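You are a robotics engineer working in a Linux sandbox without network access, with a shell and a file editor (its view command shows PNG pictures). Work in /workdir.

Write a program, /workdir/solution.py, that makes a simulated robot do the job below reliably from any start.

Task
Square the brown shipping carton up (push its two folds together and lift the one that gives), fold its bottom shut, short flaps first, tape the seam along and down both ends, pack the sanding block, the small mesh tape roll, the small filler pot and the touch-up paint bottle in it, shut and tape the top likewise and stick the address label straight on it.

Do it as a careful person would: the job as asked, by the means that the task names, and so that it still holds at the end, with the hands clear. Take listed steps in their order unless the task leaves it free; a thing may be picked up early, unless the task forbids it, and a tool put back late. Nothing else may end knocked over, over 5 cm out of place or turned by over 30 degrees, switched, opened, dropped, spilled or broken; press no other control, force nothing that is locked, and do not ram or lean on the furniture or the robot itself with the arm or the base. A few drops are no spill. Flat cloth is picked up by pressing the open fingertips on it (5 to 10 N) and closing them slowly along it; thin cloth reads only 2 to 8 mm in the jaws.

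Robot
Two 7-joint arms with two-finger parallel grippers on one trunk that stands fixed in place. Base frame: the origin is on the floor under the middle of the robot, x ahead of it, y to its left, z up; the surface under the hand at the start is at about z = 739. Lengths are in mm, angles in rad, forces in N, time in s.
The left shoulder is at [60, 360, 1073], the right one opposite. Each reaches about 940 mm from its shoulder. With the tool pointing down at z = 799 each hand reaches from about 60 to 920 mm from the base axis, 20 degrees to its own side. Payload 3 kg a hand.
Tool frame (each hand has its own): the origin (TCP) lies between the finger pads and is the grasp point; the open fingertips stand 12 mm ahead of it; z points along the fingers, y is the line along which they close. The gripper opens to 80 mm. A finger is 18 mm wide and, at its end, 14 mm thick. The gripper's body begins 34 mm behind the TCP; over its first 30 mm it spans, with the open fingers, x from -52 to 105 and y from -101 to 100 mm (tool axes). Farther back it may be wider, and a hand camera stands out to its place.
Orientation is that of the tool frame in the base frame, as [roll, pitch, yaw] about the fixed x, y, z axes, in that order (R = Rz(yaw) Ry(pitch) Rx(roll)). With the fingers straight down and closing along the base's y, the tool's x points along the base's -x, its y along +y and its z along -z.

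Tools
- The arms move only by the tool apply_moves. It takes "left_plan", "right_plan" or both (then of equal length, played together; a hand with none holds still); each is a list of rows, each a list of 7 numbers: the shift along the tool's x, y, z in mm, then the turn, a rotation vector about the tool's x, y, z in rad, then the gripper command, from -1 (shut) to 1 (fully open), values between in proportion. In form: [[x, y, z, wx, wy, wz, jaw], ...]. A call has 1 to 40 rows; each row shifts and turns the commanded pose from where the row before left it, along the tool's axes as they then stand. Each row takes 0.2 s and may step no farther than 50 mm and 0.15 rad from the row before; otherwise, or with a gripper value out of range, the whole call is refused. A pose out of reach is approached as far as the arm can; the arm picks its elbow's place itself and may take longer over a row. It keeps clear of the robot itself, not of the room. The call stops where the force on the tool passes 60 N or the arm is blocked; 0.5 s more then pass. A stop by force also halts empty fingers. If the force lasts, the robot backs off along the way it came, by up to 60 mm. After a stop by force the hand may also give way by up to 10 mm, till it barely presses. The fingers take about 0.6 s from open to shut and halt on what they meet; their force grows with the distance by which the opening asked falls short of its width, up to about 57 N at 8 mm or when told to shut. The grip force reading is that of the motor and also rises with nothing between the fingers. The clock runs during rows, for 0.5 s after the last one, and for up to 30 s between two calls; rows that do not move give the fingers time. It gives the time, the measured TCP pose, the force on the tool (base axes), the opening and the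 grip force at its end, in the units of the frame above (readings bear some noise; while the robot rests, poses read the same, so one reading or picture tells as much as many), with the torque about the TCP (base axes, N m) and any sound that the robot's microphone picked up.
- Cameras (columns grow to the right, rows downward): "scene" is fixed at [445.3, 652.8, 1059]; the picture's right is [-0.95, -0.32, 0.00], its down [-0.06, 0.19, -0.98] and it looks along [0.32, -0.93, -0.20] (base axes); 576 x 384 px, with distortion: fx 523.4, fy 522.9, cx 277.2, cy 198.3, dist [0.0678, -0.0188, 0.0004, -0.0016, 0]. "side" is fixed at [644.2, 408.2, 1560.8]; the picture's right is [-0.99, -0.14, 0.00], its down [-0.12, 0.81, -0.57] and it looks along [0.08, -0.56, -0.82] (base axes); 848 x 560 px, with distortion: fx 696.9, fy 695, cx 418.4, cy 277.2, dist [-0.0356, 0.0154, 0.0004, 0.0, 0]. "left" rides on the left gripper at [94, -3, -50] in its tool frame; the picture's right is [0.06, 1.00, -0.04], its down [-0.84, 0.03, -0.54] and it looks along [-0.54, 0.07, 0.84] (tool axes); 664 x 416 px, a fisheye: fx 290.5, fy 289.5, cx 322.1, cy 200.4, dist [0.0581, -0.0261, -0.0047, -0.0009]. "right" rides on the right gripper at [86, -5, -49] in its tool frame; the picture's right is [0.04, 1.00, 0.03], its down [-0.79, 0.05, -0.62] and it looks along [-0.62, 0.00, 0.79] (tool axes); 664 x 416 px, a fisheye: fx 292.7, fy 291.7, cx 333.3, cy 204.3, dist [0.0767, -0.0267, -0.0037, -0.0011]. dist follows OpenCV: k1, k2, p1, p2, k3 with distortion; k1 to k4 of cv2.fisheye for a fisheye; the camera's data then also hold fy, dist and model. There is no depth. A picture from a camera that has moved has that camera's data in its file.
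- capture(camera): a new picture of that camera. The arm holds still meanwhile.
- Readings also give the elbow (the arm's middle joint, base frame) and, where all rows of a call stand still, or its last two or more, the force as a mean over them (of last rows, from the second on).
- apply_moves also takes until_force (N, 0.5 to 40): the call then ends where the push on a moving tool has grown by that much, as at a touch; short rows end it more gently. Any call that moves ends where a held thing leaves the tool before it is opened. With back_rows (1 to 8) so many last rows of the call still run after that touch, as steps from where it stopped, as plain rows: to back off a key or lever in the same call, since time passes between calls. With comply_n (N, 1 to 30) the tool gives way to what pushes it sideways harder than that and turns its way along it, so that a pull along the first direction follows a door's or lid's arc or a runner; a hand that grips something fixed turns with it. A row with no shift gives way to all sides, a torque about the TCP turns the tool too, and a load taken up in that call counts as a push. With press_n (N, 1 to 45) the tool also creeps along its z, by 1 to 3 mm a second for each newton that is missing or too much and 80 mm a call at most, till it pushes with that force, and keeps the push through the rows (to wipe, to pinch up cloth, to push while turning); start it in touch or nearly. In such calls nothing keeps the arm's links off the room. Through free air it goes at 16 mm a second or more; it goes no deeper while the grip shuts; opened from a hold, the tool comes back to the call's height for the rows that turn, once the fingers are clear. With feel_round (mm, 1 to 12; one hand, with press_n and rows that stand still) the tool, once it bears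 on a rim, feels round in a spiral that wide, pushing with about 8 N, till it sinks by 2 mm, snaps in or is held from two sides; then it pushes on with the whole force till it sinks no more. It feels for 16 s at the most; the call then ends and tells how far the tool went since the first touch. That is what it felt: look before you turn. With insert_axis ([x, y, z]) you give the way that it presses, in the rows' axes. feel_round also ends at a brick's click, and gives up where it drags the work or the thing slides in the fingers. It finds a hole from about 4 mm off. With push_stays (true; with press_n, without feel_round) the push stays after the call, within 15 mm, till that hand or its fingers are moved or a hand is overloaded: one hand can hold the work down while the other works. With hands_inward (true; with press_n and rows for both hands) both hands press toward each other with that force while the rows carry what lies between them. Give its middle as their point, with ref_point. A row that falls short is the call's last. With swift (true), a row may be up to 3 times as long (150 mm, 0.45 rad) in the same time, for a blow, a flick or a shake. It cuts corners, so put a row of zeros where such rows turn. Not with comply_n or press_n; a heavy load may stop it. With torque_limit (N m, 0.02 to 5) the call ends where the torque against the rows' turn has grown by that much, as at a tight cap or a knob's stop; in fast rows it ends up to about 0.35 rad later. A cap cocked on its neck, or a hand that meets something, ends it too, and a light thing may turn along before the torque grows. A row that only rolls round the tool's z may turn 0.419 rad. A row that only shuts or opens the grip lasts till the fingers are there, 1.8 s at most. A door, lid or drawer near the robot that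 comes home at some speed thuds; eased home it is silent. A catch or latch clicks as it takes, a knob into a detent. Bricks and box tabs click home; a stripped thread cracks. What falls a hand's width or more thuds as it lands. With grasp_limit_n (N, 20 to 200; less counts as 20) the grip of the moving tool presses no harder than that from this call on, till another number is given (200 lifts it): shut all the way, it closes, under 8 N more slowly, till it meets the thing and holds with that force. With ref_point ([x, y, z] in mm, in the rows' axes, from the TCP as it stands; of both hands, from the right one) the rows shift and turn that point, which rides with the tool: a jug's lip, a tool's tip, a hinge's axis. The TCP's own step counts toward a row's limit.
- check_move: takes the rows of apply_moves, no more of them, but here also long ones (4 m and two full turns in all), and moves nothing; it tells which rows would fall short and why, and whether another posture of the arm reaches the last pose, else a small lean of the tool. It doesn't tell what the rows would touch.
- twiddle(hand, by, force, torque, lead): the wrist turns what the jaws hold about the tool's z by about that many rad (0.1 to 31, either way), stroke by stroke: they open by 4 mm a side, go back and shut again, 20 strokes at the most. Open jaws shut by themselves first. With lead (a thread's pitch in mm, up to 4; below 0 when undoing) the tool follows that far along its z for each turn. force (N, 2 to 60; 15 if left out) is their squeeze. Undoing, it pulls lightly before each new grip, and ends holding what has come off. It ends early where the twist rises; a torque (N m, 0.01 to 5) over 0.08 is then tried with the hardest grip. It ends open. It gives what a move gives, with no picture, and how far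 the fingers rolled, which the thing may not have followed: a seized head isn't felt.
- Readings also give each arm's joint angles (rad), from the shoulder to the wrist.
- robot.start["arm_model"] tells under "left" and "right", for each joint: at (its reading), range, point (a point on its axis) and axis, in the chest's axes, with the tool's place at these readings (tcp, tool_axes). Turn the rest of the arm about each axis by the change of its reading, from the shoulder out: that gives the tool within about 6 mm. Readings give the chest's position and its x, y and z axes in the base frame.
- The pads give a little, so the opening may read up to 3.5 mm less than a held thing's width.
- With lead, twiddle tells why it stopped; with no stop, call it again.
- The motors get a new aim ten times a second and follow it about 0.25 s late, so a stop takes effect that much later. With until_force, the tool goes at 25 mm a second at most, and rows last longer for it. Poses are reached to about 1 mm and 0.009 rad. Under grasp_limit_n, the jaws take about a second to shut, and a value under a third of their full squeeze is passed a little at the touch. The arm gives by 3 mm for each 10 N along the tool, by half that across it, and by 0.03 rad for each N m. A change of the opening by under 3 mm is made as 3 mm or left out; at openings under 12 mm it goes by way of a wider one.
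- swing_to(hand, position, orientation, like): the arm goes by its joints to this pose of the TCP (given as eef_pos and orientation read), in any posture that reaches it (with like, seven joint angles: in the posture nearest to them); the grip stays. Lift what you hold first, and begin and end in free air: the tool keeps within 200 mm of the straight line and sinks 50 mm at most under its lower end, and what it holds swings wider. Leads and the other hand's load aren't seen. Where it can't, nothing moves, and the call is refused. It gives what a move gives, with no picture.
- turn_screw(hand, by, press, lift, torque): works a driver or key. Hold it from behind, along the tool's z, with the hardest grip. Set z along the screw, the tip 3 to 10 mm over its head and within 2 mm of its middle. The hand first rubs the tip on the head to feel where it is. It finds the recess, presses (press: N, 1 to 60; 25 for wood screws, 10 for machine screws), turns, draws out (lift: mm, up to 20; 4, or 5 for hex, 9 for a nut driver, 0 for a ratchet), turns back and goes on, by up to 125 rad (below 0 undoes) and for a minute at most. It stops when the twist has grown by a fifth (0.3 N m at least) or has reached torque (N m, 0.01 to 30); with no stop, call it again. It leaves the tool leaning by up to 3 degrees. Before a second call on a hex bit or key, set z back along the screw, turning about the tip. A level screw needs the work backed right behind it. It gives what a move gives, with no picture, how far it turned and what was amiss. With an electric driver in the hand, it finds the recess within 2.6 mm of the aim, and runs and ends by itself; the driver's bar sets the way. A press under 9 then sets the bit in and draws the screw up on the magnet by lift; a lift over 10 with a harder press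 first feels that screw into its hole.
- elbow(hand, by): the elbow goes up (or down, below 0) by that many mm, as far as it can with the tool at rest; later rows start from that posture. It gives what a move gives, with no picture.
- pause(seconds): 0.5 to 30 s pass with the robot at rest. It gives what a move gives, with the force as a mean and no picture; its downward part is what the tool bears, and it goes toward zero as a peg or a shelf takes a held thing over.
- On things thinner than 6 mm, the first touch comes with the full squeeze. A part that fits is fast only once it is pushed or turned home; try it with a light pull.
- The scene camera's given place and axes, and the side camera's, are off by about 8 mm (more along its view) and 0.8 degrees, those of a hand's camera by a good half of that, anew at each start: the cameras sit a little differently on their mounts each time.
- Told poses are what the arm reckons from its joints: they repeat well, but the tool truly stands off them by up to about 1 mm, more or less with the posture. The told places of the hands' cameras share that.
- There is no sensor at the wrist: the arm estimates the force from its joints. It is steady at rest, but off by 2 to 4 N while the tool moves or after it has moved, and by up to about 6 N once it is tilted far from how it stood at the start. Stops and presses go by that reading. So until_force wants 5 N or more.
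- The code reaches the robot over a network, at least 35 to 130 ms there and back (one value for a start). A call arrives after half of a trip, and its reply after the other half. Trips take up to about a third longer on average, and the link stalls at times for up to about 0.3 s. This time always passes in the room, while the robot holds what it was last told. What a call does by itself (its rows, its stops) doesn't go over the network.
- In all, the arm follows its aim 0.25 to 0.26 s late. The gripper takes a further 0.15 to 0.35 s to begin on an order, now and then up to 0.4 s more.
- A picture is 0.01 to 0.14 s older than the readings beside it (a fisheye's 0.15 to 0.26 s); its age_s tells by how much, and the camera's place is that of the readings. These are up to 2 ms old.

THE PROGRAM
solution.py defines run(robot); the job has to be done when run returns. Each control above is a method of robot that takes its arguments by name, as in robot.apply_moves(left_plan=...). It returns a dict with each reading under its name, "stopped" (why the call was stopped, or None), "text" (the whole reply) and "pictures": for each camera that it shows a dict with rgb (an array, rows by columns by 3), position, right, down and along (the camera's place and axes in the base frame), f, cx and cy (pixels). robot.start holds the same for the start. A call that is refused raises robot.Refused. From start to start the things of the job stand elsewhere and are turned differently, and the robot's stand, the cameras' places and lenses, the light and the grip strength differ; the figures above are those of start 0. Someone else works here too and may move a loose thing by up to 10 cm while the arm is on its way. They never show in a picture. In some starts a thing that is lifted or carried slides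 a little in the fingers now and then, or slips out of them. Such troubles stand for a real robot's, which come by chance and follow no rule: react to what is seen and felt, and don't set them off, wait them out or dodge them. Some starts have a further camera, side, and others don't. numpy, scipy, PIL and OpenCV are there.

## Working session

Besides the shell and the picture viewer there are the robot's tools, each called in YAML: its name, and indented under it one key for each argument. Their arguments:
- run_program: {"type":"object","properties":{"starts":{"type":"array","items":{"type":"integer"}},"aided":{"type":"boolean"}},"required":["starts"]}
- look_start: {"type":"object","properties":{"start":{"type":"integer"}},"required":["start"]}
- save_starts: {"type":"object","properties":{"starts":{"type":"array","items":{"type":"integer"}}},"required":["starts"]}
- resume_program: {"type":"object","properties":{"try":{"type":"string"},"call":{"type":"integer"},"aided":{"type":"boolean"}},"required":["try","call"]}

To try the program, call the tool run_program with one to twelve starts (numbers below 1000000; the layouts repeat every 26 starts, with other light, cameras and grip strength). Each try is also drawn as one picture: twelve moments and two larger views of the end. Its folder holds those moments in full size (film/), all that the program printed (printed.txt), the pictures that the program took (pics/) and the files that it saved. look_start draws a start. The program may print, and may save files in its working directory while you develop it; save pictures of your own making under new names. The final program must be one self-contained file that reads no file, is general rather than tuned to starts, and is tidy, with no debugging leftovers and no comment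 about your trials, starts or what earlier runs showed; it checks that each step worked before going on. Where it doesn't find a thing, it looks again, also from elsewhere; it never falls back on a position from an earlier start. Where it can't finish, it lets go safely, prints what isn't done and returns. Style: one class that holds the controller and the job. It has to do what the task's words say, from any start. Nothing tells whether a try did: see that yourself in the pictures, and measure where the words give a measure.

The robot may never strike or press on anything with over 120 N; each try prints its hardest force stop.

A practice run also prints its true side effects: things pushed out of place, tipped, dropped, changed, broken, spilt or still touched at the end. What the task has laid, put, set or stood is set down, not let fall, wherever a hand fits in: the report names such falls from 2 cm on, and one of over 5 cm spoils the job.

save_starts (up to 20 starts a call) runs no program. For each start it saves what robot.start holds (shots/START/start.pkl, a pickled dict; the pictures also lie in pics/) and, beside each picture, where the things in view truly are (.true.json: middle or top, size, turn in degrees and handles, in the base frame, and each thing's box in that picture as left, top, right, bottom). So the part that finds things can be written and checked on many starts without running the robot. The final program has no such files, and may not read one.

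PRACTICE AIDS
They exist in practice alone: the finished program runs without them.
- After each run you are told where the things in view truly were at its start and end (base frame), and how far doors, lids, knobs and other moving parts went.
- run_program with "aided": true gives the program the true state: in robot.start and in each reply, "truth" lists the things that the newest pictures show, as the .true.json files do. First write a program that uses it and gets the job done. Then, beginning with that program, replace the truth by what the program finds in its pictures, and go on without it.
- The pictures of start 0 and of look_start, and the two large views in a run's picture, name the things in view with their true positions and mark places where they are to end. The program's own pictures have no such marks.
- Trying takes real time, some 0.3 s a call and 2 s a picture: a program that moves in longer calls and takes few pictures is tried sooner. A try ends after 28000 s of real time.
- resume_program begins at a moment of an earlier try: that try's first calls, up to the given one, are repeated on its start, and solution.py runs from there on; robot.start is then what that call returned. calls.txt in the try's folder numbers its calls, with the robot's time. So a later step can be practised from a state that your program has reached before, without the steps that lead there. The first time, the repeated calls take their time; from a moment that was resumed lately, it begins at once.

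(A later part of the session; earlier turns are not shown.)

```bash
cd /workdir && wc -l dev/job.py dev/wrap.py && sed -n 1,380p dev/job.py
```

```text
 1036 dev/job.py
  151 dev/wrap.py
 1187 total
"""Squares a flat carton up, shuts and tapes its bottom, packs it, shuts and tapes its top, and labels it.

Things are found by fitting their edges to the pictures of the two hand cameras. Most moves are laid out in the
carton's frame: u to the robot's right, v away from it along the seam, heights over the bench. Units are mm, degrees and N.
"""
import itertools
import re
from contextlib import suppress
from functools import partial
from types import SimpleNamespace as Thing

import cv2
import numpy as np
from scipy.ndimage import gaussian_filter, gaussian_filter1d
from scipy.optimize import least_squares
from scipy.signal import fftconvolve
from scipy.spatial.transform import Rotation

UP = np.array([0., 0., 1.])
HANDS = ('left', 'right')
FLAPS = ('left', 'far', 'right', 'near')
WORK_YAW = -10
# Heights of the upper flaps' hinges: while the carton stands on its open top flaps, and once it stands on its bottom.
UPSIDE_DOWN, UPRIGHT = 186, 103
# The label's height on its feeder, and the tray's rough half sides.
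FEEDER, TRAY = 75, np.array([95, 147])
# The tape gun's roller in the frame of the hand that holds it.
ROLLER = np.array([-175, -33.5, 0])
# Rough width, length and height of the goods.
SIZES = {'roll': (57, 57, 48), 'bottle': (48, 48, 62), 'pot': (56, 56, 52), 'block': (52, 90, 26)}
# Colours: log red over green, log blue over green, and their spreads.
TINTS = {'roll': (.07, -.6, .12, .22), 'bottle': (-.42, .5, .3, .25), 'pot': (1, -.02, .3, .22), 'block': (.51, -.19, .14, .16),
         'tape gun': (.85, -.1, .35, .22), 'label': (0, 0, .12, .15)}
# Where the cameras are moved on a first, second, ... attempt.
ELSEWHERE = np.array([(0, 0, 0), (-40, 50, 25), (20, -45, 10), (-70, -20, 50), (10, 70, 40)])


def check(condition, complaint):
    if not condition:
        raise RuntimeError(complaint)


# ---- geometry

def unit(v):
    v = np.asarray(v, float)
    return v / np.linalg.norm(v)


def sin(deg):
    return np.sin(np.radians(deg))


def cos(deg):
    return np.cos(np.radians(deg))


def rot(axis, deg):
    return Rotation.from_rotvec(unit(axis) * np.radians(deg)).as_matrix()


def pose(point, R, tip=(0, 0, 0)):
    """The pose with axes R that brings its own point `tip` to `point`."""
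    T = np.eye(4)
    T[:3, :3] = R
    T[:3, 3] = point - R @ np.asarray(tip, float)
    return T


def axes(z, x):
    z = unit(z)
    x = unit(np.asarray(x) - z * np.dot(x, z))
    return np.column_stack([x, np.cross(z, x), z])


def between(A, B, s):
    w = Rotation.from_matrix(A[:3, :3].T @ B[:3, :3]).as_rotvec()
    return pose(A[:3, 3] * (1 - s) + B[:3, 3] * s, A[:3, :3] @ Rotation.from_rotvec(w * s).as_matrix())


def shifted(T, by):
    return pose(T[:3, 3] + by, T[:3, :3])


def apart(A, B):
    return np.linalg.norm(A[:3, 3] - B[:3, 3]), Rotation.from_matrix(A[:3, :3].T @ B[:3, :3]).magnitude()


def outside(offsets, yaw, half):
    """How far these offsets from a rectangle's middle lie outside of it, seen from above; below zero within it."""
    d = abs(offsets @ rot(UP, yaw))[..., :2] - half
    return np.linalg.norm(np.maximum(d, 0), axis=-1) + np.minimum(d.max(axis=-1), 0)


# ---- pictures

def pixels(view, points):
    """Where these points show in a fisheye picture; far outside of it if they don't."""
    p = (np.asarray(points, float) - view.eye) @ view.R
    r = np.hypot(p[..., 0], p[..., 1]) + 1e-9
    t = np.arctan2(r, p[..., 2])
    spread = np.where(t < 1.03, t * np.polyval(view.lens, t * t), 9)
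    return (p[..., :2] * (spread / r)[..., None] * view.f + view.c).astype(np.float32)


def rays(view, places):
    """The directions, in the camera's axes, of these places in its picture."""
    a = (np.asarray(places, float) - view.c) / view.f
    spread = np.linalg.norm(a, axis=-1, keepdims=True) + 1e-9
    t = np.linspace(0, 1.2, 200)
    t = np.interp(spread, t * np.polyval(view.lens, t * t), t)
    return np.concatenate([a / spread * np.sin(t), np.cos(t)], -1)


def sample(image, places):
    return cv2.remap(image, places.astype(np.float32), None, cv2.INTER_LINEAR)


def outline(points):
    """A line through these points, as short strokes."""
    return np.stack([points[:-1], points[1:]], 1)


def box(middle, sides, eye, count=6):
    """The edges of a box with these three half sides; those hidden from the eye are NaN."""
    seen, edges = np.linalg.solve(np.transpose(sides), eye - middle), []
    for i, s, t in itertools.product(range(3), (-1, 1), (-1, 1)):
        centre = middle + s * sides[i - 1] + t * sides[i - 2] + (0 if max(s * seen[i - 1], t * seen[i - 2]) > 1 else np.nan)
        edges.append(outline(np.linspace(centre - sides[i], centre + sides[i], count + 1)))
    return np.concatenate(edges)


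def ring(middle, a, b, first=0, last=360, count=20):
    angles = np.linspace(first, last, count + 1)[:, None]
    return outline(middle + cos(angles) * a + sin(angles) * b)


def drum(middle, half, radius, eye):
    """The silhouette of a cylinder whose axis reaches `half` to either side of its middle."""
    half = half * np.sign((eye - middle) @ half)
    side = radius * unit(np.cross(half, eye - middle))
    front = np.cross(side, unit(half))
    limit = np.degrees(np.arccos(min(radius ** 2 / ((eye - middle) @ front), 1)))
    flanks = [outline(middle + cos(limit) * front + s * sin(limit) * side + np.linspace(-half, half, 6)) for s in (-1, 1)]
    return np.concatenate([ring(middle + half, front, side, limit, 360 - limit, 12), ring(middle - half, front, side, -limit, limit, 8), *flanks])


def likeness(tone, tint):
    """From 0 to 1, how near these colours are to a thing's: log red and blue over green, and their spreads."""
    return np.exp(-.5 * (((tone[..., 1:] / 2 - tint[:2]) / tint[2:]) ** 2).sum(-1))


def edge_profiles(view, strokes, reach):
    """How clear an edge the view shows along each stroke, moved sideways by -reach to reach pixels."""
    way = strokes[:, 1] - strokes[:, 0]
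    normal = way[:, ::-1] * [1, -1] / np.linalg.norm(way, axis=1, keepdims=True)
    places = np.linspace(strokes[:, 0], strokes[:, 1], 8, axis=1)[:, :, None] + np.arange(-reach, reach + 1)[:, None] * normal[:, None, None]
    tone, clear = (sample(image, places.reshape(len(way), -1, 2)).reshape(*places.shape[:3], -1) for image in (view.tone, view.clear))
    step = np.linalg.norm(np.gradient(tone.mean(1), axis=1), axis=2)
    around = gaussian_filter1d(step, 5, axis=1)
    return (step - around) / (around + .012) * clear.min((1, 3)), normal


def fit(views, model, guess, spread):
    """The numbers, within their spread of the guess, for which the model's edges show best; and how clearly they do."""
    best, spread, random = np.array(guess, float), np.array(spread, float), np.random.default_rng(0)
    for share in (1, .3, .1, .03):
        trials = random.uniform(-share, share, (int(3000 + 27000 * share), len(best))).astype(np.float32)
        trials[0] = 0
        scores, count = -(((best - guess) / spread + trials) ** 2).sum(1), 0
        for view in views:
            strokes = np.array([pixels(view, model(best + d, view.eye)) for d in [0 * spread, *np.diag(spread / 100)]])
            usable = np.isfinite(strokes).all((0, 2, 3)) & (np.linalg.norm(strokes[0, :, 0] - strokes[0, :, 1], axis=1) > 2.5)
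            usable &= sample(view.clear, np.nan_to_num(strokes[0])).all(1)
            if usable.any():
                strokes = strokes[:, usable]
                moves = 100 * (strokes[1:] - strokes[0]).mean(2)
                reach = int(min(share * np.linalg.norm(moves, axis=2).sum(0).max(), 250)) + 12
                profiles, normal = edge_profiles(view, strokes[0], reach)
                for profile, move in zip(gaussian_filter1d(profiles, reach / 40, axis=1), (moves * normal).sum(2).T):
                    scores += np.interp(trials @ move, np.arange(-reach, reach + 1), profile)
                count += usable.sum()
        best += trials[scores.argmax()] * spread
    return best, scores.max() / (count + 8)


def sweep(views, height, model, yaws, tint=None, patch=(0, 20), step=3):
    """Searches the whole bench, at this height, for the model's outline from above with a round patch of this tint in it."""
    xs, ys = np.arange(420, 1050, step), np.arange(-860, 640, step)
    plane = np.stack(np.meshgrid(xs, ys, [height]), -1)[:, :, 0]
    edges, alike, weights = 0, 0, .5
    for view in views:
        places = pixels(view, plane)
        tone = sample(view.tone, places)
        weight = cv2.erode(sample(view.clear, places), None) * np.minimum(350 / np.linalg.norm(plane - view.eye, axis=2), 1) ** 3
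        down, along = np.gradient(tone, axis=(0, 1))
        slope = ((along + 1j * down) ** 2).sum(2)
        edges, weights = edges + weight * slope / (abs(slope) + .002), weights + weight
        alike = alike + weight * (likeness(tone, tint) if tint else 1)
    radius = step * np.hypot(*np.mgrid[-15:16, -15:16])
    patch = ((radius >= patch[0]) & (radius <= patch[1])).astype(float)
    alike, edges = cv2.filter2D(alike / weights, -1, patch / patch.sum()), gaussian_filter(edges / weights, .8)
    best = -1, None
    for yaw in yaws:
        strokes = model((0, 0, yaw), np.array([1, 1, 1e6])) @ [1, 1j, 0] / step
        strokes = strokes[abs(strokes[:, 1] - strokes[:, 0]) > .5]
        way, dots = strokes[:, 1] - strokes[:, 0], np.linspace(*strokes.T, 30).round()
        rows, columns = int(abs(dots.imag).max()), int(abs(dots.real).max())
        stencil = np.zeros((2 * rows + 1, 2 * columns + 1), complex)
        np.add.at(stencil, (rows - dots.imag.astype(int), columns - dots.real.astype(int)), -way.conj() ** 2 / abs(way))
        score = fftconvolve(edges, stencil / abs(stencil).sum(), 'same').real * alike
        row, column = np.unravel_index(score.argmax(), score.shape)
        best = max(best, (score.max(), [xs[column], ys[row], yaw]))
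    return best[::-1]


class Packer:
    def __init__(self, robot):
        self.robot = robot
        self.now = robot.start
        self.heard = []
        self.jaw = {h: 80. for h in HANDS}
        self.aim = {h: self.at(h) for h in HANDS}
        self.unsure = {h: False for h in HANDS}
        self.arms = robot.start['arm_model']
        self.shoulder = {h: np.add(robot.start['chest position'], self.arms[h]['point'][0]) for h in HANDS}
        self.mount = {h: np.zeros(6) for h in HANDS}
        self.elsewhere = ELSEWHERE[0]
        self.table = 739.
        self.rim = UPSIDE_DOWN
        self.goods = dict.fromkeys(SIZES)
        self.packed = {}
        self.roller = None

    def steps(self):
        return [('squaring the carton up', self.erect),
                ('standing it on its top', self.stand),
                ('folding its bottom', self.fold),
                ('taping its bottom', partial(self.insist, self.seal)),
                ('turning it over', self.turn_over),
                ('packing the goods', self.pack),
                ('folding its top', self.fold),
                ('taping its top', partial(self.insist, self.seal)),
                ('sticking the label on', partial(self.insist, self.label))]

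    def work(self):
        steps = self.steps()
        for done, (_, step) in enumerate(steps):
            try:
                step()
            except Exception as trouble:
                print(f'Stopped: {trouble}. Not done:', ', '.join(name for name, _ in steps[done:]))
                return self.let_go()
        print('The carton is packed, taped and labelled.')

    def insist(self, step, *args):
        """Does a step that begins by looking; if it fails, lets go and starts it over, looking from elsewhere."""
        for attempt, self.elsewhere in enumerate(ELSEWHERE, 1):
            try:
                return step(*args)
            except RuntimeError as trouble:
                if attempt == len(ELSEWHERE):
                    raise
                print(f'Trying again: {trouble}.')
                self.let_go()

    def let_go(self):
        """Gets both hands up and clear of the work, and lays the tape gun back if it is held."""
        for hand in HANDS[::-1]:
            try:
                T = self.aim[hand]
                if hand == 'right' and self.roller is not None and self.gap(hand) > 12:
                    T = shifted(T, max(self.table + self.rim + 40 - T[2] @ [*self.roller, 1], 0) * UP)
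                    self.go(right=[T, shifted(T, 120 * self.u)], speed=100)
                    self.return_gun()
                else:
                    self.go(jaw={hand: min(self.gap(hand) + 15, 80)}, wait=3)
                    self.go(**{hand: shifted(T, max(self.table + 300 - T[2, 3], 0) * UP)}, speed=100)
            except (RuntimeError, self.robot.Refused) as trouble:
                print(f'While letting go: {trouble}.')
        self.roller = None

    # ---- moving

    def call(self, name, **args):
        reply = getattr(self.robot, name)(**args)
        if 'left_eef_pos' in reply:
            self.now = reply
        self.heard += re.findall(r'\b(?:rip|snap)\b', reply['text'])
        return reply

    def at(self, hand):
        return pose(np.array(self.now[hand + '_eef_pos']), Rotation.from_euler('xyz', self.now[hand + '_orientation']).as_matrix())

    def force(self, hand):
        return np.array(self.now[hand + '_contact_force'])

    def gap(self, hand):
        return self.now[hand + '_finger_gap']

    def give(self, hand):
        """How far the hand is pushed off its aim."""
        return (self.at(hand) - self.aim[hand])[:3, 3]

    def go(self, left=None, right=None, jaw=None, speed=240., turn=.74, wait=0, **options):
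        """Moves the hands through their poses in step, with the jaws' openings in mm; tells if a touch that was asked for ended it."""
        ways = {h: p if isinstance(p, list) else [p] for h, p in zip(HANDS, (left, right)) if p is not None}
        for h in jaw or {}:
            self.jaw[h] = jaw[h]
            ways.setdefault(h, [self.aim[h]])
        track = [{h: self.aim[h] for h in ways}]
        for i in range(max(map(len, ways.values()))):
            legs = {h: (track[-1][h], way[min(i, len(way) - 1)]) for h, way in ways.items()}
            far, angle = np.max([apart(*leg) for leg in legs.values()], axis=0)
            n = max(1, int(np.ceil(max(far / speed, angle / turn) * 5 - 1e-6)))
            track += [{h: between(*leg, (k + 1) / n) for h, leg in legs.items()} for k in range(n)]
        goal, track = track[-1], track[1:] + track[-1:] * wait
        for _ in range(5):
            while track:
                track = self.follow(track, options)
                if self.now['stopped']:
                    check('until_force' in options, self.now['stopped'])
                    return True
            far, angle = np.max([apart(self.aim[h], T) for h, T in goal.items()], axis=0)
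            if far > 8 or angle > .06:
                track = [goal]
        check(far < 40, 'a pose is out of reach')
        return False

    def follow(self, track, options):
        """Goes along the track as far as one call can, up to the first row that falls short; gives the rest of the track."""
        ways, plans = {h: [self.aim[h]] for h in track[0]}, {h + '_plan': [] for h in track[0]}
        for poses, (h, way) in itertools.product(track[:40], ways.items()):
            far, angle = apart(way[-1], poses[h])
            way.append(between(way[-1], poses[h], 1 / max(1, far / 49, angle / .149)))
            step = np.linalg.inv(way[-2]) @ way[-1]
            plans[h + '_plan'].append(np.r_[step[:3, 3], Rotation.from_matrix(step[:3, :3]).as_rotvec(), self.jaw[h] / 40 - 1].tolist())
        count = min([len(way) - 1, *map(int, re.findall(r'fall short: row (\d+)', self.call('check_move', **plans)['text']))])
        reply = self.call('apply_moves', **{name: rows[:count] for name, rows in plans.items()}, **options)
        for h, way in ways.items():
            load = np.linalg.norm(self.force(h))
            cut_short = bool(reply['stopped']) or h + ' hand out of reach' in reply['text'] or apart(self.at(h), way[count])[0] > 5 + load
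            self.aim[h] = self.at(h) if cut_short or self.unsure[h] and load < 4 else way[count]
            self.unsure[h] = cut_short or self.unsure[h] and (load >= 4 or apart(way[0], way[count])[0] < 15)
        return track[count:]

    def unwind(self, hand):
        """Brings an arm that has wound itself up back into its plain posture, if it can."""
        angles, T = self.now[hand + '_joint angles'], self.aim[hand]
        if abs(angles[2]) > .45 or abs(angles[4]) > 1:
            x, y, _ = T[:3, 3] - self.shoulder[hand]
            like = [float(np.arctan2(y, x) * np.sign(self.arms[hand]['axis'][0][2])), .2, 0, 2, 0, 1, 0]
            with suppress(self.robot.Refused):
                self.call('swing_to', hand=hand, position=T[:3, 3].tolist(), orientation=Rotation.from_matrix(T[:3, :3]).as_euler('xyz').tolist(), like=like)

    def both(self, way, **options):
        """Moves both hands; way(side) gives the left one's poses for -1, the right one's for 1."""
        return self.go(way(-1), way(1), **options)

    def touch(self, hand, T):
        """Feels its way down to about this pose, backs off, and tells how far above the pose it met something."""
        check(self.go(**{hand: shifted(T, -12 * UP)}, speed=12, until_force=6), f'the {hand} hand felt no bench')
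        level = self.at(hand)[2, 3] - T[2, 3]
        self.go(**{hand: shifted(T, (level + 20) * UP)})
        return level

    def bear(self, hand, push):
        """Lowers a hand that rests on the carton till it presses with about this force."""
        for _ in range(4):
            missing = push - self.force(hand)[2]
            if missing > 3:
                self.go(**{hand: shifted(self.aim[hand], -missing / 3.5 * UP)}, speed=20)
        check(self.force(hand)[2] > push / 2, f"the {hand} hand doesn't feel the carton")

    # ---- seeing

    def set_camera(self, view):
        picture, error = view.picture, self.mount[view.hand]
        R = np.column_stack([picture[k] for k in ('right', 'down', 'along')])
        view.eye, view.R = picture['position'] + R @ error[:3], R @ Rotation.from_rotvec(error[3:] / 600).as_matrix()
```

```bash
cd /workdir && sed -n 380,760p dev/job.py
```

```text
        view.eye, view.R = picture['position'] + R @ error[:3], R @ Rotation.from_rotvec(error[3:] / 600).as_matrix()

    def view(self, hand, picture):
        """A picture made ready for measuring; `clear` is where neither the fingers nor the lens's rim are in the way."""
        view = Thing(hand=hand, picture=picture, f=np.array([picture['f'], picture['fy']]), c=np.array([picture['cx'], picture['cy']]), lens=[*picture['dist'][::-1], 1])
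        self.set_camera(view)
        red, green, blue = cv2.split(np.log(cv2.GaussianBlur(picture['rgb'].astype(np.float32), None, .7) + 8))
        view.tone = cv2.merge([(red + green + blue) / 3, 2 * (red - green), 2 * (blue - green)])
        clear = (rays(view, np.stack(np.indices(red.shape)[::-1], -1))[..., 2] > .55).astype(np.uint8)
        for s in (-1, 1):
            finger = np.array([(x, s * (self.gap(hand) / 2 + y), z, 1) for x in (-11, 11) for y, z in ((0, 13), (15, 13), (24, -12), (27, -22), (0, -22), (0, -30))])
            corners = pixels(view, finger @ self.at(hand)[:3].T).astype(np.int32)
            cv2.fillConvexPoly(clear, cv2.convexHull(corners[abs(corners).max(1) < 900]), 0)
        view.clear = cv2.erode(clear, np.ones((7, 7)), borderValue=0)
        return view

    def calibrate(self, views):
        """Finds how the cameras truly sit on the hands, from marks that show in several views."""
        marks, pairs = [], []
        for view in views:
            found, looks = cv2.SIFT_create(1500, contrastThreshold=.01).detectAndCompute(cv2.cvtColor(view.picture['rgb'], cv2.COLOR_RGB2GRAY), None)
            ways = rays(view, np.array([mark.pt for mark in found]) - .25)
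            marks.append((ways[ways[:, 2] > .52], looks[ways[:, 2] > .52]))
        for i, j in itertools.combinations(range(len(views)), 2):
            same = np.array([(a.queryIdx, a.trainIdx) for a, b in cv2.BFMatcher().knnMatch(marks[i][1], marks[j][1], 2) if a.distance < .75 * b.distance], int).reshape(-1, 2)
            a, b = marks[i][0][same[:, 0]], marks[j][0][same[:, 1]]
            moved = np.linalg.norm(a - b, axis=1) > .03
            pairs.append((i, j, a[moved], b[moved]))

        def misses(errors):
            self.mount = dict(zip(HANDS, errors.reshape(2, 6)))
            out = []
            for view in views:
                self.set_camera(view)
            for i, j, a, b in pairs:
                a, b, base = a @ views[i].R.T, b @ views[j].R.T, views[j].eye - views[i].eye
                m, n = np.cross(base, a), np.cross(base, b)
                out.append(300 * (m * b).sum(1) / np.sqrt((m * m + n * n).sum(1) + 1e3))
            return np.concatenate(out)
        errors = np.zeros(12)
        for gate in (15, 5, 2, 1.2):
            near = abs(misses(errors)) < gate
            errors = least_squares(lambda e: np.r_[misses(e)[near], e / 10], errors, loss='cauchy', f_scale=gate / 4).x
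        misses(errors)

    def look(self, *hands):
        self.call('pause', seconds=.5)
        return [self.view(hand, self.call('capture', camera=hand)['pictures'][hand]) for hand in hands]

    def lookout(self, x, y, up, turn=0, pitch=0):
        return pose(self.elsewhere + [x, y, self.table + up], rot(UP, turn) @ rot([0, 1, 0], pitch) @ axes(-UP, [-1, 0, 0]))

    def bench_edges(self, numbers, eye):
        x, y, yaw = numbers
        return outline(np.linspace([0, -450, 0], [0, 450, 0], 25) @ rot(UP, -yaw) + [x, y, self.table])

    def tray_edges(self, numbers, eye):
        x, y, yaw, *larger = (*numbers, 0, 0)[:5]
        return box(np.array([x, y, self.table + 6]), (rot(UP, yaw) * [*(TRAY + larger), 6]).T, eye)

    def label_edges(self, height, numbers, eye):
        x, y, yaw = numbers
        return box(np.array([x, y, self.table + height]), (rot(UP, yaw) * [57, 38, .05]).T, eye)

    def good_edges(self, name, numbers, eye):
        x, y, yaw, *larger = (*numbers, 0, 0, 0)[:6]
        width, length, height = np.add(SIZES[name], larger)
        middle = np.array([x, y, self.table + 6 + height / 2])
        if name == 'block':
            return box(middle, (rot(UP, yaw) * [width, length, height]).T / 2, eye, 4)
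        return drum(middle, height / 2 * UP, width / 2, eye)

    def blank_edges(self, numbers, eye):
        """The flat carton's outline and the two slots in its upper layer."""
        x, y, yaw, rise = (*numbers, 0)[:4]
        top = [(-34, 136, 12), (202, 136, 13), (202, -136, 13), (-34, -136, 12)], [(-36, 132, 12), (-202, 132, 7), (-202, -132, 7), (-36, -132, 12)]
        lines = [leg for part in top for leg in zip(part, part[1:])] + [((u, 52 * s, 12), (u, 132 * s, 12)) for u in (-36.5, -32) for s in (-1, 1)]
        return np.concatenate([outline(np.linspace(a, b, 9)) for a, b in lines]) @ rot(UP, 90 - yaw) + [x, y, self.table + rise]

    def carton_edges(self, bent, numbers, eye):
        """The standing carton's walls, and those of its upper flaps that aren't named as bent."""
        x, y, yaw, skew = numbers
        ways = np.array([rot(UP, yaw + 90 - 90 * i + skew * (1 - i % 2))[:, 0] for i in range(4)])
        edges = []
        for i, flap in enumerate(FLAPS):
            out, half, low = (123.5, 85, 5) if i % 2 else (88.5, 120, 0)
            foot = np.array([x, y, self.table + low]) + out * ways[i] + np.outer([-half, half], ways[i - 1])
            top = foot + (self.rim - 1.6 * low + (0 if flap in bent else 85 - low)) * UP
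            facing = (eye - foot[0]) @ ways[i] > 0
            for line in (top, foot, *zip(foot, top)):
                edges.append(outline(np.linspace(*line, 8)) + (0 if facing or line is top else np.nan))
        return np.concatenate(edges)

    def gun_edges(self, numbers, eye):
        """Handle, roll, hub and roller of the lying tape gun; the numbers are the roll's place and the nose's direction."""
        middle, (x, y, z) = np.array([*numbers[:2], self.table + 29]), rot(UP, numbers[2]).T
        return np.concatenate([box(middle - 126 * x - 26 * y, [62 * x, 10 * y, 14 * z], eye), drum(middle, 25 * z, 54.5, eye),
                               ring(middle + 25 * z, 37.5 * x, 37.5 * y), drum(middle + 109 * x - 62 * y, 26 * z, 12.5, eye)])

    def handle_edges(self, numbers, eye):
        """The long edges of the held gun's handle; the numbers are the tool's y and z of its axis at x = 30 and at x = 110."""
        tool = self.at('right')
        axis = np.linspace([30, *numbers[:2]], [110, *numbers[2:]], 14)
        return np.concatenate([outline(axis + [0, side, -9]) for side in (-10, 10)]) @ tool[:3, :3].T + tool[:3, 3]

    def find(self, name, views, model, height, yaws, spread, patch=(0, 20)):
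        """Searches the bench for a thing whose top is at about this height, and gives its model's numbers."""
        guess, score = sweep(views, self.table + height, model, yaws, TINTS.get(name), patch)
        numbers, clarity = fit(views, model, np.pad(guess, (0, len(spread) - 3)), spread)
        check(score > .04 and clarity > .42, f'the {name} was not found')
        return numbers

    def confirm(self, name, views, model, numbers, spread, least):
        """Measures a thing anew from close by, where it was seen before."""
        numbers, clarity = fit(views, model, numbers, spread)
        check(clarity > least, f'the {name} is not where it was')
        return numbers

    def note_good(self, name, numbers):
        x, y, yaw, *larger = numbers
        width, length, height = np.add(SIZES[name], larger) + [1.5, 1.5, 2 * (name == 'block')]
        self.goods[name] = Thing(numbers=numbers, place=np.array([x, y, self.table + 6 + height]), yaw=yaw,
                                 width=width, length=length if name == 'block' else width, height=height)

    def find_goods(self, views):
        for name in self.goods:
            self.note_good(name, self.find(name, views, partial(self.good_edges, name), 6 + SIZES[name][2], range(0, 180, 6 if name == 'block' else 180),
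                                           [10, 10, 8, 8, 10, 8], (20, 27) if name == 'roll' else (0, 20)))

    def find_gun(self, views):
        self.gun = self.find('tape gun', views, self.gun_edges, 50, range(-180, 180, 4), [10, 10, 5], (0, 33))

    def find_label(self, views):
        return self.find('label', views, partial(self.label_edges, FEEDER), FEEDER, range(-88, 89, 4), [10, 10, 5], (0, 33))

    def survey(self):
        views = []
        for left, right in (((520, 250, 280), (520, -450, 280)), ((640, 60, 240, -60), (660, -500, 220, -50)),
                            ((680, 180, 200, 50), (640, -360, 240, 60)), ((600, 60, 270, 0, 22), (640, -330, 270, 0, 22))):
            self.go(self.lookout(*left), self.lookout(*right), jaw={'left': 80, 'right': 80})
            views += self.look(*HANDS)
        self.calibrate(views)
        *centre, yaw, rise = self.find('flat carton', views, self.blank_edges, 11, range(-70, 71, 2), [14, 14, 3, 16])
        self.table += rise
        self.place(centre, yaw)
        x, y, yaw = self.find("bench's edge", views, self.bench_edges, 0, np.arange(-20, 20.1, .5), [8, 1, 1])
        self.edge, self.inward = np.array([x, y, 0]), rot(UP, yaw)[:, 0]
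        self.tray = self.find('tray', views[::2], self.tray_edges, 10, range(0, 180, 3), [14, 14, 3, 14, 16])
        self.find_goods(views[::2])
        self.find_gun(views[1::2])

    def locate(self, bent, *hands):
        """Measures where the standing carton is, with these flaps bent; a free left hand looks again from elsewhere if need be."""
        model, views, lookout = partial(self.carton_edges, bent), [], self.aim['left']
        for shift in ELSEWHERE[:3 if 'left' in hands else 1]:
            if shift.any():
                self.go(left=shifted(lookout, shift))
            views += self.look(*hands)
            guesses = [[*self.spot(a, b, 0)[:2], self.yaw, -3 if self.rim == UPSIDE_DOWN else 2] for a in (0, -55, 55) for b in (0, -55, 55)]
            numbers, clarity = max((fit(views, model, guess, [36, 36, 12, 1.5]) for guess in guesses), key=lambda found: found[1])
            numbers, clarity = fit(views, model, numbers, [8, 8, 3, 1])
            if clarity > .38:
                self.place(numbers, numbers[2])
                return views
        check(False, "the carton doesn't show as it should stand")

    # ---- the carton's frame

    def place(self, centre, yaw):
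        self.centre, self.yaw = np.array([centre[0], centre[1], self.table]), yaw
        self.v = np.array([cos(yaw), sin(yaw), 0])
        self.u = np.cross(self.v, UP)

    def spot(self, right, away, up):
        return self.centre + right * self.u + away * self.v + up * UP

    def across(self, lean=0, pitch=0):
        """Fingers down, closing across the carton; lean moves the wrist right, pitch toward the robot."""
        return rot(self.v, lean) @ rot(self.u, pitch) @ axes(-UP, -self.v)

    def along(self, side, lean=0, pitch=0):
        """Fingers down, closing along the carton, the camera and the lean toward that side."""
        return rot(self.v, side * lean) @ rot(self.u, pitch) @ axes(-UP, side * self.u)

    def aside(self, side):
        """Where a hand waits, with the carton in view."""
        return pose(max(self.site, self.centre, key=lambda p: -side * p[1]) + [-120, -side * 240 + 30, self.rim + 170], axes(-UP, [-1, 0, 0]))

    def ready(self):
        self.both(self.aside, jaw={'left': 80, 'right': 80})
        for hand in HANDS:
            self.unwind(hand)

    # ---- squaring up

    def erect(self):
        self.insist(self.take_folds)
        self.square()
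        self.brace()
        self.steer()

    def choose_site(self):
        """A place that both arms reach well, within the flat carton's own outline or well clear of the goods."""
        turn = abs(self.yaw - WORK_YAW)
        room = 190 - 89 * cos(turn) - 124 * sin(turn)
        spots = np.array([self.spot(a, b, 0) for a in np.arange(-200, room, 4) for b in range(-150, 1, 5)])
        stretch = np.linalg.norm((spots - self.shoulder['left'])[:, :2], axis=1)
        gaps = {name: outside(g.place - spots, WORK_YAW, [130, 89]) for name, g in self.goods.items()}
        crowded = np.maximum(np.minimum((self.centre - spots) @ self.u - room, 125 - np.min(list(gaps.values()), axis=0)), 110 - gaps['block'])
        cost = (5 * np.maximum(88 - (spots - self.edge) @ self.inward, 0) + 5 * np.maximum(crowded, 0) + np.maximum(2 * (stretch - 758), .5 * (758 - stretch))
                + .5 * abs(645 - spots[:, 0]) + 3 * np.maximum(606 - spots[:, 0], 0) + .1 * np.linalg.norm(spots - self.centre, axis=1))
        self.site = spots[cost.argmin()]

    def plan_room(self):
        """Chooses where along the left fold to take hold, and how far to slide the flat carton for both hands to get at it."""
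        right, away, hook = np.meshgrid(np.arange(-40, 61, 5), np.arange(-100, 21, 5), np.arange(-40, 41, 5))

        def crowding(discs, us, vs, margin):
            total = 0
            for place, r in discs:
                a, b = (place - self.centre) @ self.u - right, (place - self.centre) @ self.v - away
                total = total + np.maximum(margin + r - np.hypot(a - np.clip(a, *us), b - np.clip(b, *vs)), 0)
            return total
        middle = self.spot(right[..., None], away[..., None], 0)
        finger = middle - 221 * self.u + (hook[..., None] + 8) * self.v
        wrist = finger + 21 * self.u - 80 * self.v
        tall = [(g.place, g.width / 2) for name, g in self.goods.items() if name != 'block']
        gun = [(x, -26, 12) for x in range(-177, -60, 20)] + [(0, 0, 54), (63, -40, 25), (107, -60, 13), (95, -35, 8)]
        gun = [([*self.gun[:2], 0] + rot(UP, self.gun[2]) @ [x, y, 0], r) for x, y, r in gun]
        cost = (crowding(tall, (-280, -200), (hook - 45, hook + 15), 8) + crowding(gun, (0, 205), (-136, 136), 8)
                + crowding(gun, (200, 232), (hook / 3 - 42, hook / 3 + 42), 8)
                + np.maximum(20 - outside(finger - [*self.tray[:2], 0], self.tray[2], TRAY + self.tray[3:]), 0)
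                + np.maximum(np.linalg.norm((wrist - self.shoulder['left'])[..., :2], axis=-1) - 765, 0)
                + 2 * np.maximum(85 - (middle - self.edge) @ self.inward, 0) + .5 * np.maximum(-.4 * away - right, 0)
                + .05 * np.hypot(right, away) + .3 * np.maximum(away, 0) + 3 * (np.hypot(right, away) > 0) + .02 * abs(hook + 15))
        right, away, self.hook = (float(a.flat[cost.argmin()]) for a in (right, away, hook))
        return right, away

    def slide(self, right, away, height):
        """Drags the carton over the bench, the right fingertips pressed down to this height on it."""
        def finger(aside, up):
            return pose(self.spot(aside, 0, height + up), self.across(), (0, 0, 12))
        self.go(left=pose(self.spot(min(right, 0) - 300, -130, 280), self.across()))
        self.go(right=[finger(0, 100), finger(0, 20)], jaw={'right': 80})
        self.go(right=finger(0, 0), speed=50)
        self.bear('right', 14)
        self.go(right=[shifted(self.aim['right'], right * self.u + away * self.v + up * UP) for up in (0, 25)], speed=50)
        self.go(right=finger(100, 190))
        self.place(self.spot(right, away, 0), self.yaw)

    def lifter(self, right, up, lean):
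        """The left hand with the inner edge of its left fingertip there."""
        return pose(self.spot(right, self.hook, up), self.across(-lean, 20), (8, 40, 12))

    def stop(self, right, up, lean):
        """The right hand with the left edges of both fingertips there."""
        return pose(self.spot(right, self.hook / 3, up), self.along(1, lean), (-9, 0, 12))

    def take_folds(self):
        """Finds everything, and feels for the bench beside the flat carton's two folds."""
        self.survey()
        self.choose_site()
        for _ in range(2):
            right, away = self.plan_room()
            if right or away:
                self.slide(right, away, 8)
                self.survey()
        self.go([self.lifter(-205, up, 7) for up in (120, 80)], [self.stop(217, up, -18) for up in (120, 80)], jaw={'right': 50})
        self.confirm('flat carton', self.look(*HANDS), self.blank_edges, [*self.centre[:2], self.yaw], [6, 6, 1.5], .42)
        check(not self.go(self.lifter(-212, 9, 7), self.stop(215, 7, -18), until_force=8), 'something is in the way beside the folds')
        levels = self.touch('left', self.lifter(-212, 2, 7)), self.touch('right', self.stop(215, 0, -18))
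        check(np.ptp(levels) < 5, 'a finger came down on something other than the bench')
        self.table = self.site[2] = self.table + np.mean(levels)
        self.place(self.centre, self.yaw)

    def square(self):
        """Pushes the folds together and lifts the left one, till the carton lies as a square tube under the left hand."""
        def arc(t, press=0):
            foot = np.interp(t, [15, 25, 40, 65], [205, 150, 85, 10])
            squeeze = np.interp(t, [13, 25, 45], [8, 4, 3])
            lean = np.interp(t, [15, 35, 45, 68, 82, 90], [-18, -6, 3, 22, 24, 37])
            climb = max(0, 117 * sin(lean) - 55 * cos(lean) - 3)
            heel = max(0, 43 * cos(lean) - 52 * sin(lean) - (43 * sin(lean) + 52 * cos(lean)) * cos(t) / sin(t))
            return (self.lifter(foot - 170 - (240 - squeeze) * cos(t), 4 + (240 - squeeze) * sin(t) - press, np.interp(t, [13, 40, 55, 73], [7, 20, 20, 5])),
                    self.stop(foot + 4 * sin(t) - (squeeze + climb) * cos(t) + heel + 2 * (lean < -10), 4.5 + 18 * max(0, sin(lean)) + climb, lean))
        self.go(self.lifter(-212, 2.5, 7), self.stop(215, 2.5, -18), speed=60)
        for squeeze, lift in ((4, 0), (5, 10), (7, 55), (10, 55), (12, 55)):
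            self.go(self.lifter(squeeze - 205, 2.5 + lift, 7), self.stop(208 - squeeze, 2.5, -18), speed=40)
        self.go(*map(list, zip(*[arc(t) for t in range(15, 71, 5)], arc(74), arc(74, 4))), speed=80)
        self.go(*map(list, zip(*[arc(t, 4) for t in (78, 82, 86, 90)])), speed=80)
        self.bear('left', 18)
        self.place(self.spot(-73, 0, 0), self.yaw)

    def brace(self):
        """Creases the upper short flap of the bottom into the tube, where it keeps the tube from falling flat again."""
        def presser(right, up):
            return pose(self.spot(right, 0, up), self.along(1, 40), (9, 0, 12))

        def folder(t, off=0):
            return pose(self.spot(0, -46 - 50 * cos(t) - (2 + off) * sin(t), 246 - 50 * sin(t) + (2 + off) * cos(t)), self.along(-1, 0, 40), (0, -40, 12))
        self.go(right=[shifted(self.aim['right'], 15 * self.u), presser(125, 275), presser(61, 275)], jaw={'right': 70})
        self.go(right=[presser(61, 247), presser(62, 239)], speed=60)
        self.bear('right', 19)
        ways_out = 6 * UP, 27 * UP - 15 * self.u, 52 * UP - 60 * self.v - 40 * self.u
        self.go(left=[shifted(self.aim['left'], by) for by in ways_out] + [shifted(folder(0, 40), -60 * self.u), folder(0, 20)])
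        self.go(left=[folder(t) for t in range(0, 101, 10)], speed=80)
        self.go(left=[folder(t, 10) for t in range(100, 19, -20)] + [folder(0, 40), self.aside(-1)])
        self.go(right=[presser(37, 245), presser(37, 280), presser(170, 280)], speed=150)

    def steer(self):
        """Pinches the lying tube's right flap and slides the tube to the site."""
        def pinch(up):
            return pose(self.spot(65, -108, 234 + up), self.across(-5))
        self.go(right=[pinch(70), pinch(0)], jaw={'right': 80})
        self.go(jaw={'right': 0}, wait=3)
        check(self.gap('right') > 1, "the carton didn't stay open")
        self.place(self.site + 18 * self.u, WORK_YAW)
        self.go(right=pinch(0), speed=80, turn=.4)
        self.go(jaw={'right': 60}, wait=2)
        self.go(right=pinch(70))
        self.place(self.site, WORK_YAW)

    # ---- turning

    def tip(self, depth, height, grip, roll, slant, site):
        """Takes the carton between both hands, gives it a quarter turn with its near side going up, and sets it down at the site."""
        def clamp(side, out, turned, lift=0):
            middle = self.spot(0, 0, (height * cos(turned) + depth * sin(turned)) / 2 + lift)
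            R = rot(self.u, -turned - roll) @ axes(self.v * sin(slant) - side * self.u * cos(slant), -self.v)
            return pose(middle + rot(self.u, -turned) @ (side * (89 + out) * self.u + grip[0] * self.v + grip[1] * UP), R, (9, 0, 12))
        self.both(lambda s: [clamp(s, 70, 90 - roll, 120), clamp(s, 60, 0, 45), clamp(s, 40, 0)], jaw={'left': 0, 'right': 80})
        self.both(lambda s: clamp(s, -8, 0), speed=60)
        check((self.force('right') - self.force('left')) @ self.u > 8, "the hands don't feel the carton between them")
        self.both(lambda s: clamp(s, -8, 0, 25))
        self.place(site, WORK_YAW)
        self.both(lambda s: [clamp(s, -8, t, 25) for t in range(0, 91, 15)])
        self.both(lambda s: [clamp(s, -8, 90, -2), clamp(s, 25, 90)], speed=60)
        self.both(lambda s: [clamp(s, 60, 90, 30), clamp(s, 70, 90 - roll, 170)])

    def stand(self):
        """Stands the tube on its top flaps, far enough out for the right arm to get the tape gun behind it."""
        self.tip(271, 248, (-9, 57), 0, 13, self.site + max(645 - self.site[0], 0) * self.v)

    def turn_over(self):
        self.ready()
        self.locate(FLAPS, *HANDS)
        self.tip(248, 188, (-52, 58), 60, 4, self.site)
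        self.tip(188, 248, (-22, 51), 0, 14, self.site)
        self.rim = UPRIGHT

    # ---- folding

    def fold(self):
        self.fold_short()
        self.fold_long()

    def fold_short(self):
        """Folds both short flaps in, and leaves the right hand holding them down."""
        def point(end, right, r, t, off):
            return self.spot(right, end * (122 - r * sin(t) + (2 + off) * cos(t)), self.rim - 4.5 + r * cos(t) + (2 + off) * sin(t))

        def near(t, off=0):
            r, edge = (77, 54) if t < 60 else (63, 40)
            return pose(point(-1, -30, r, t, off), rot(UP, -15) @ self.along(-1, 5, 30), (0, edge, 12))

        def far(t, off=0):
            return pose(point(1, 45, 78, t, off), self.along(1, 3, np.interp(t, [30, 80], [12, 0])), (0, -40, 12))

        def pin(t, off=0):
            return pose(point(1, 45, 55, t, off), self.along(1, 5), (0, 12, 12))
        self.ready()
        if self.rim == UPSIDE_DOWN:
            self.locate(['far'], *HANDS)
            self.go(right=[shifted(pin(45, 15), 70 * UP), pin(45, 15)], jaw={'right': 0})
            self.go(right=[pin(t) for t in range(50, 91, 10)] + [pin(90, -5)], speed=80)
            self.locate(['far'], 'left')
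            self.go(left=[shifted(near(0, 50), 60 * UP - 60 * self.u), near(0, 30)])
            self.go(left=[near(t) for t in range(0, 91, 10)] + [near(90, -2)], speed=80)
            self.go(right=[pin(60, 5), shifted(pin(45, 15), 25 * UP)])
            self.go(right=shifted(far(35), 20 * UP), jaw={'right': 80}, wait=2)
        else:
```

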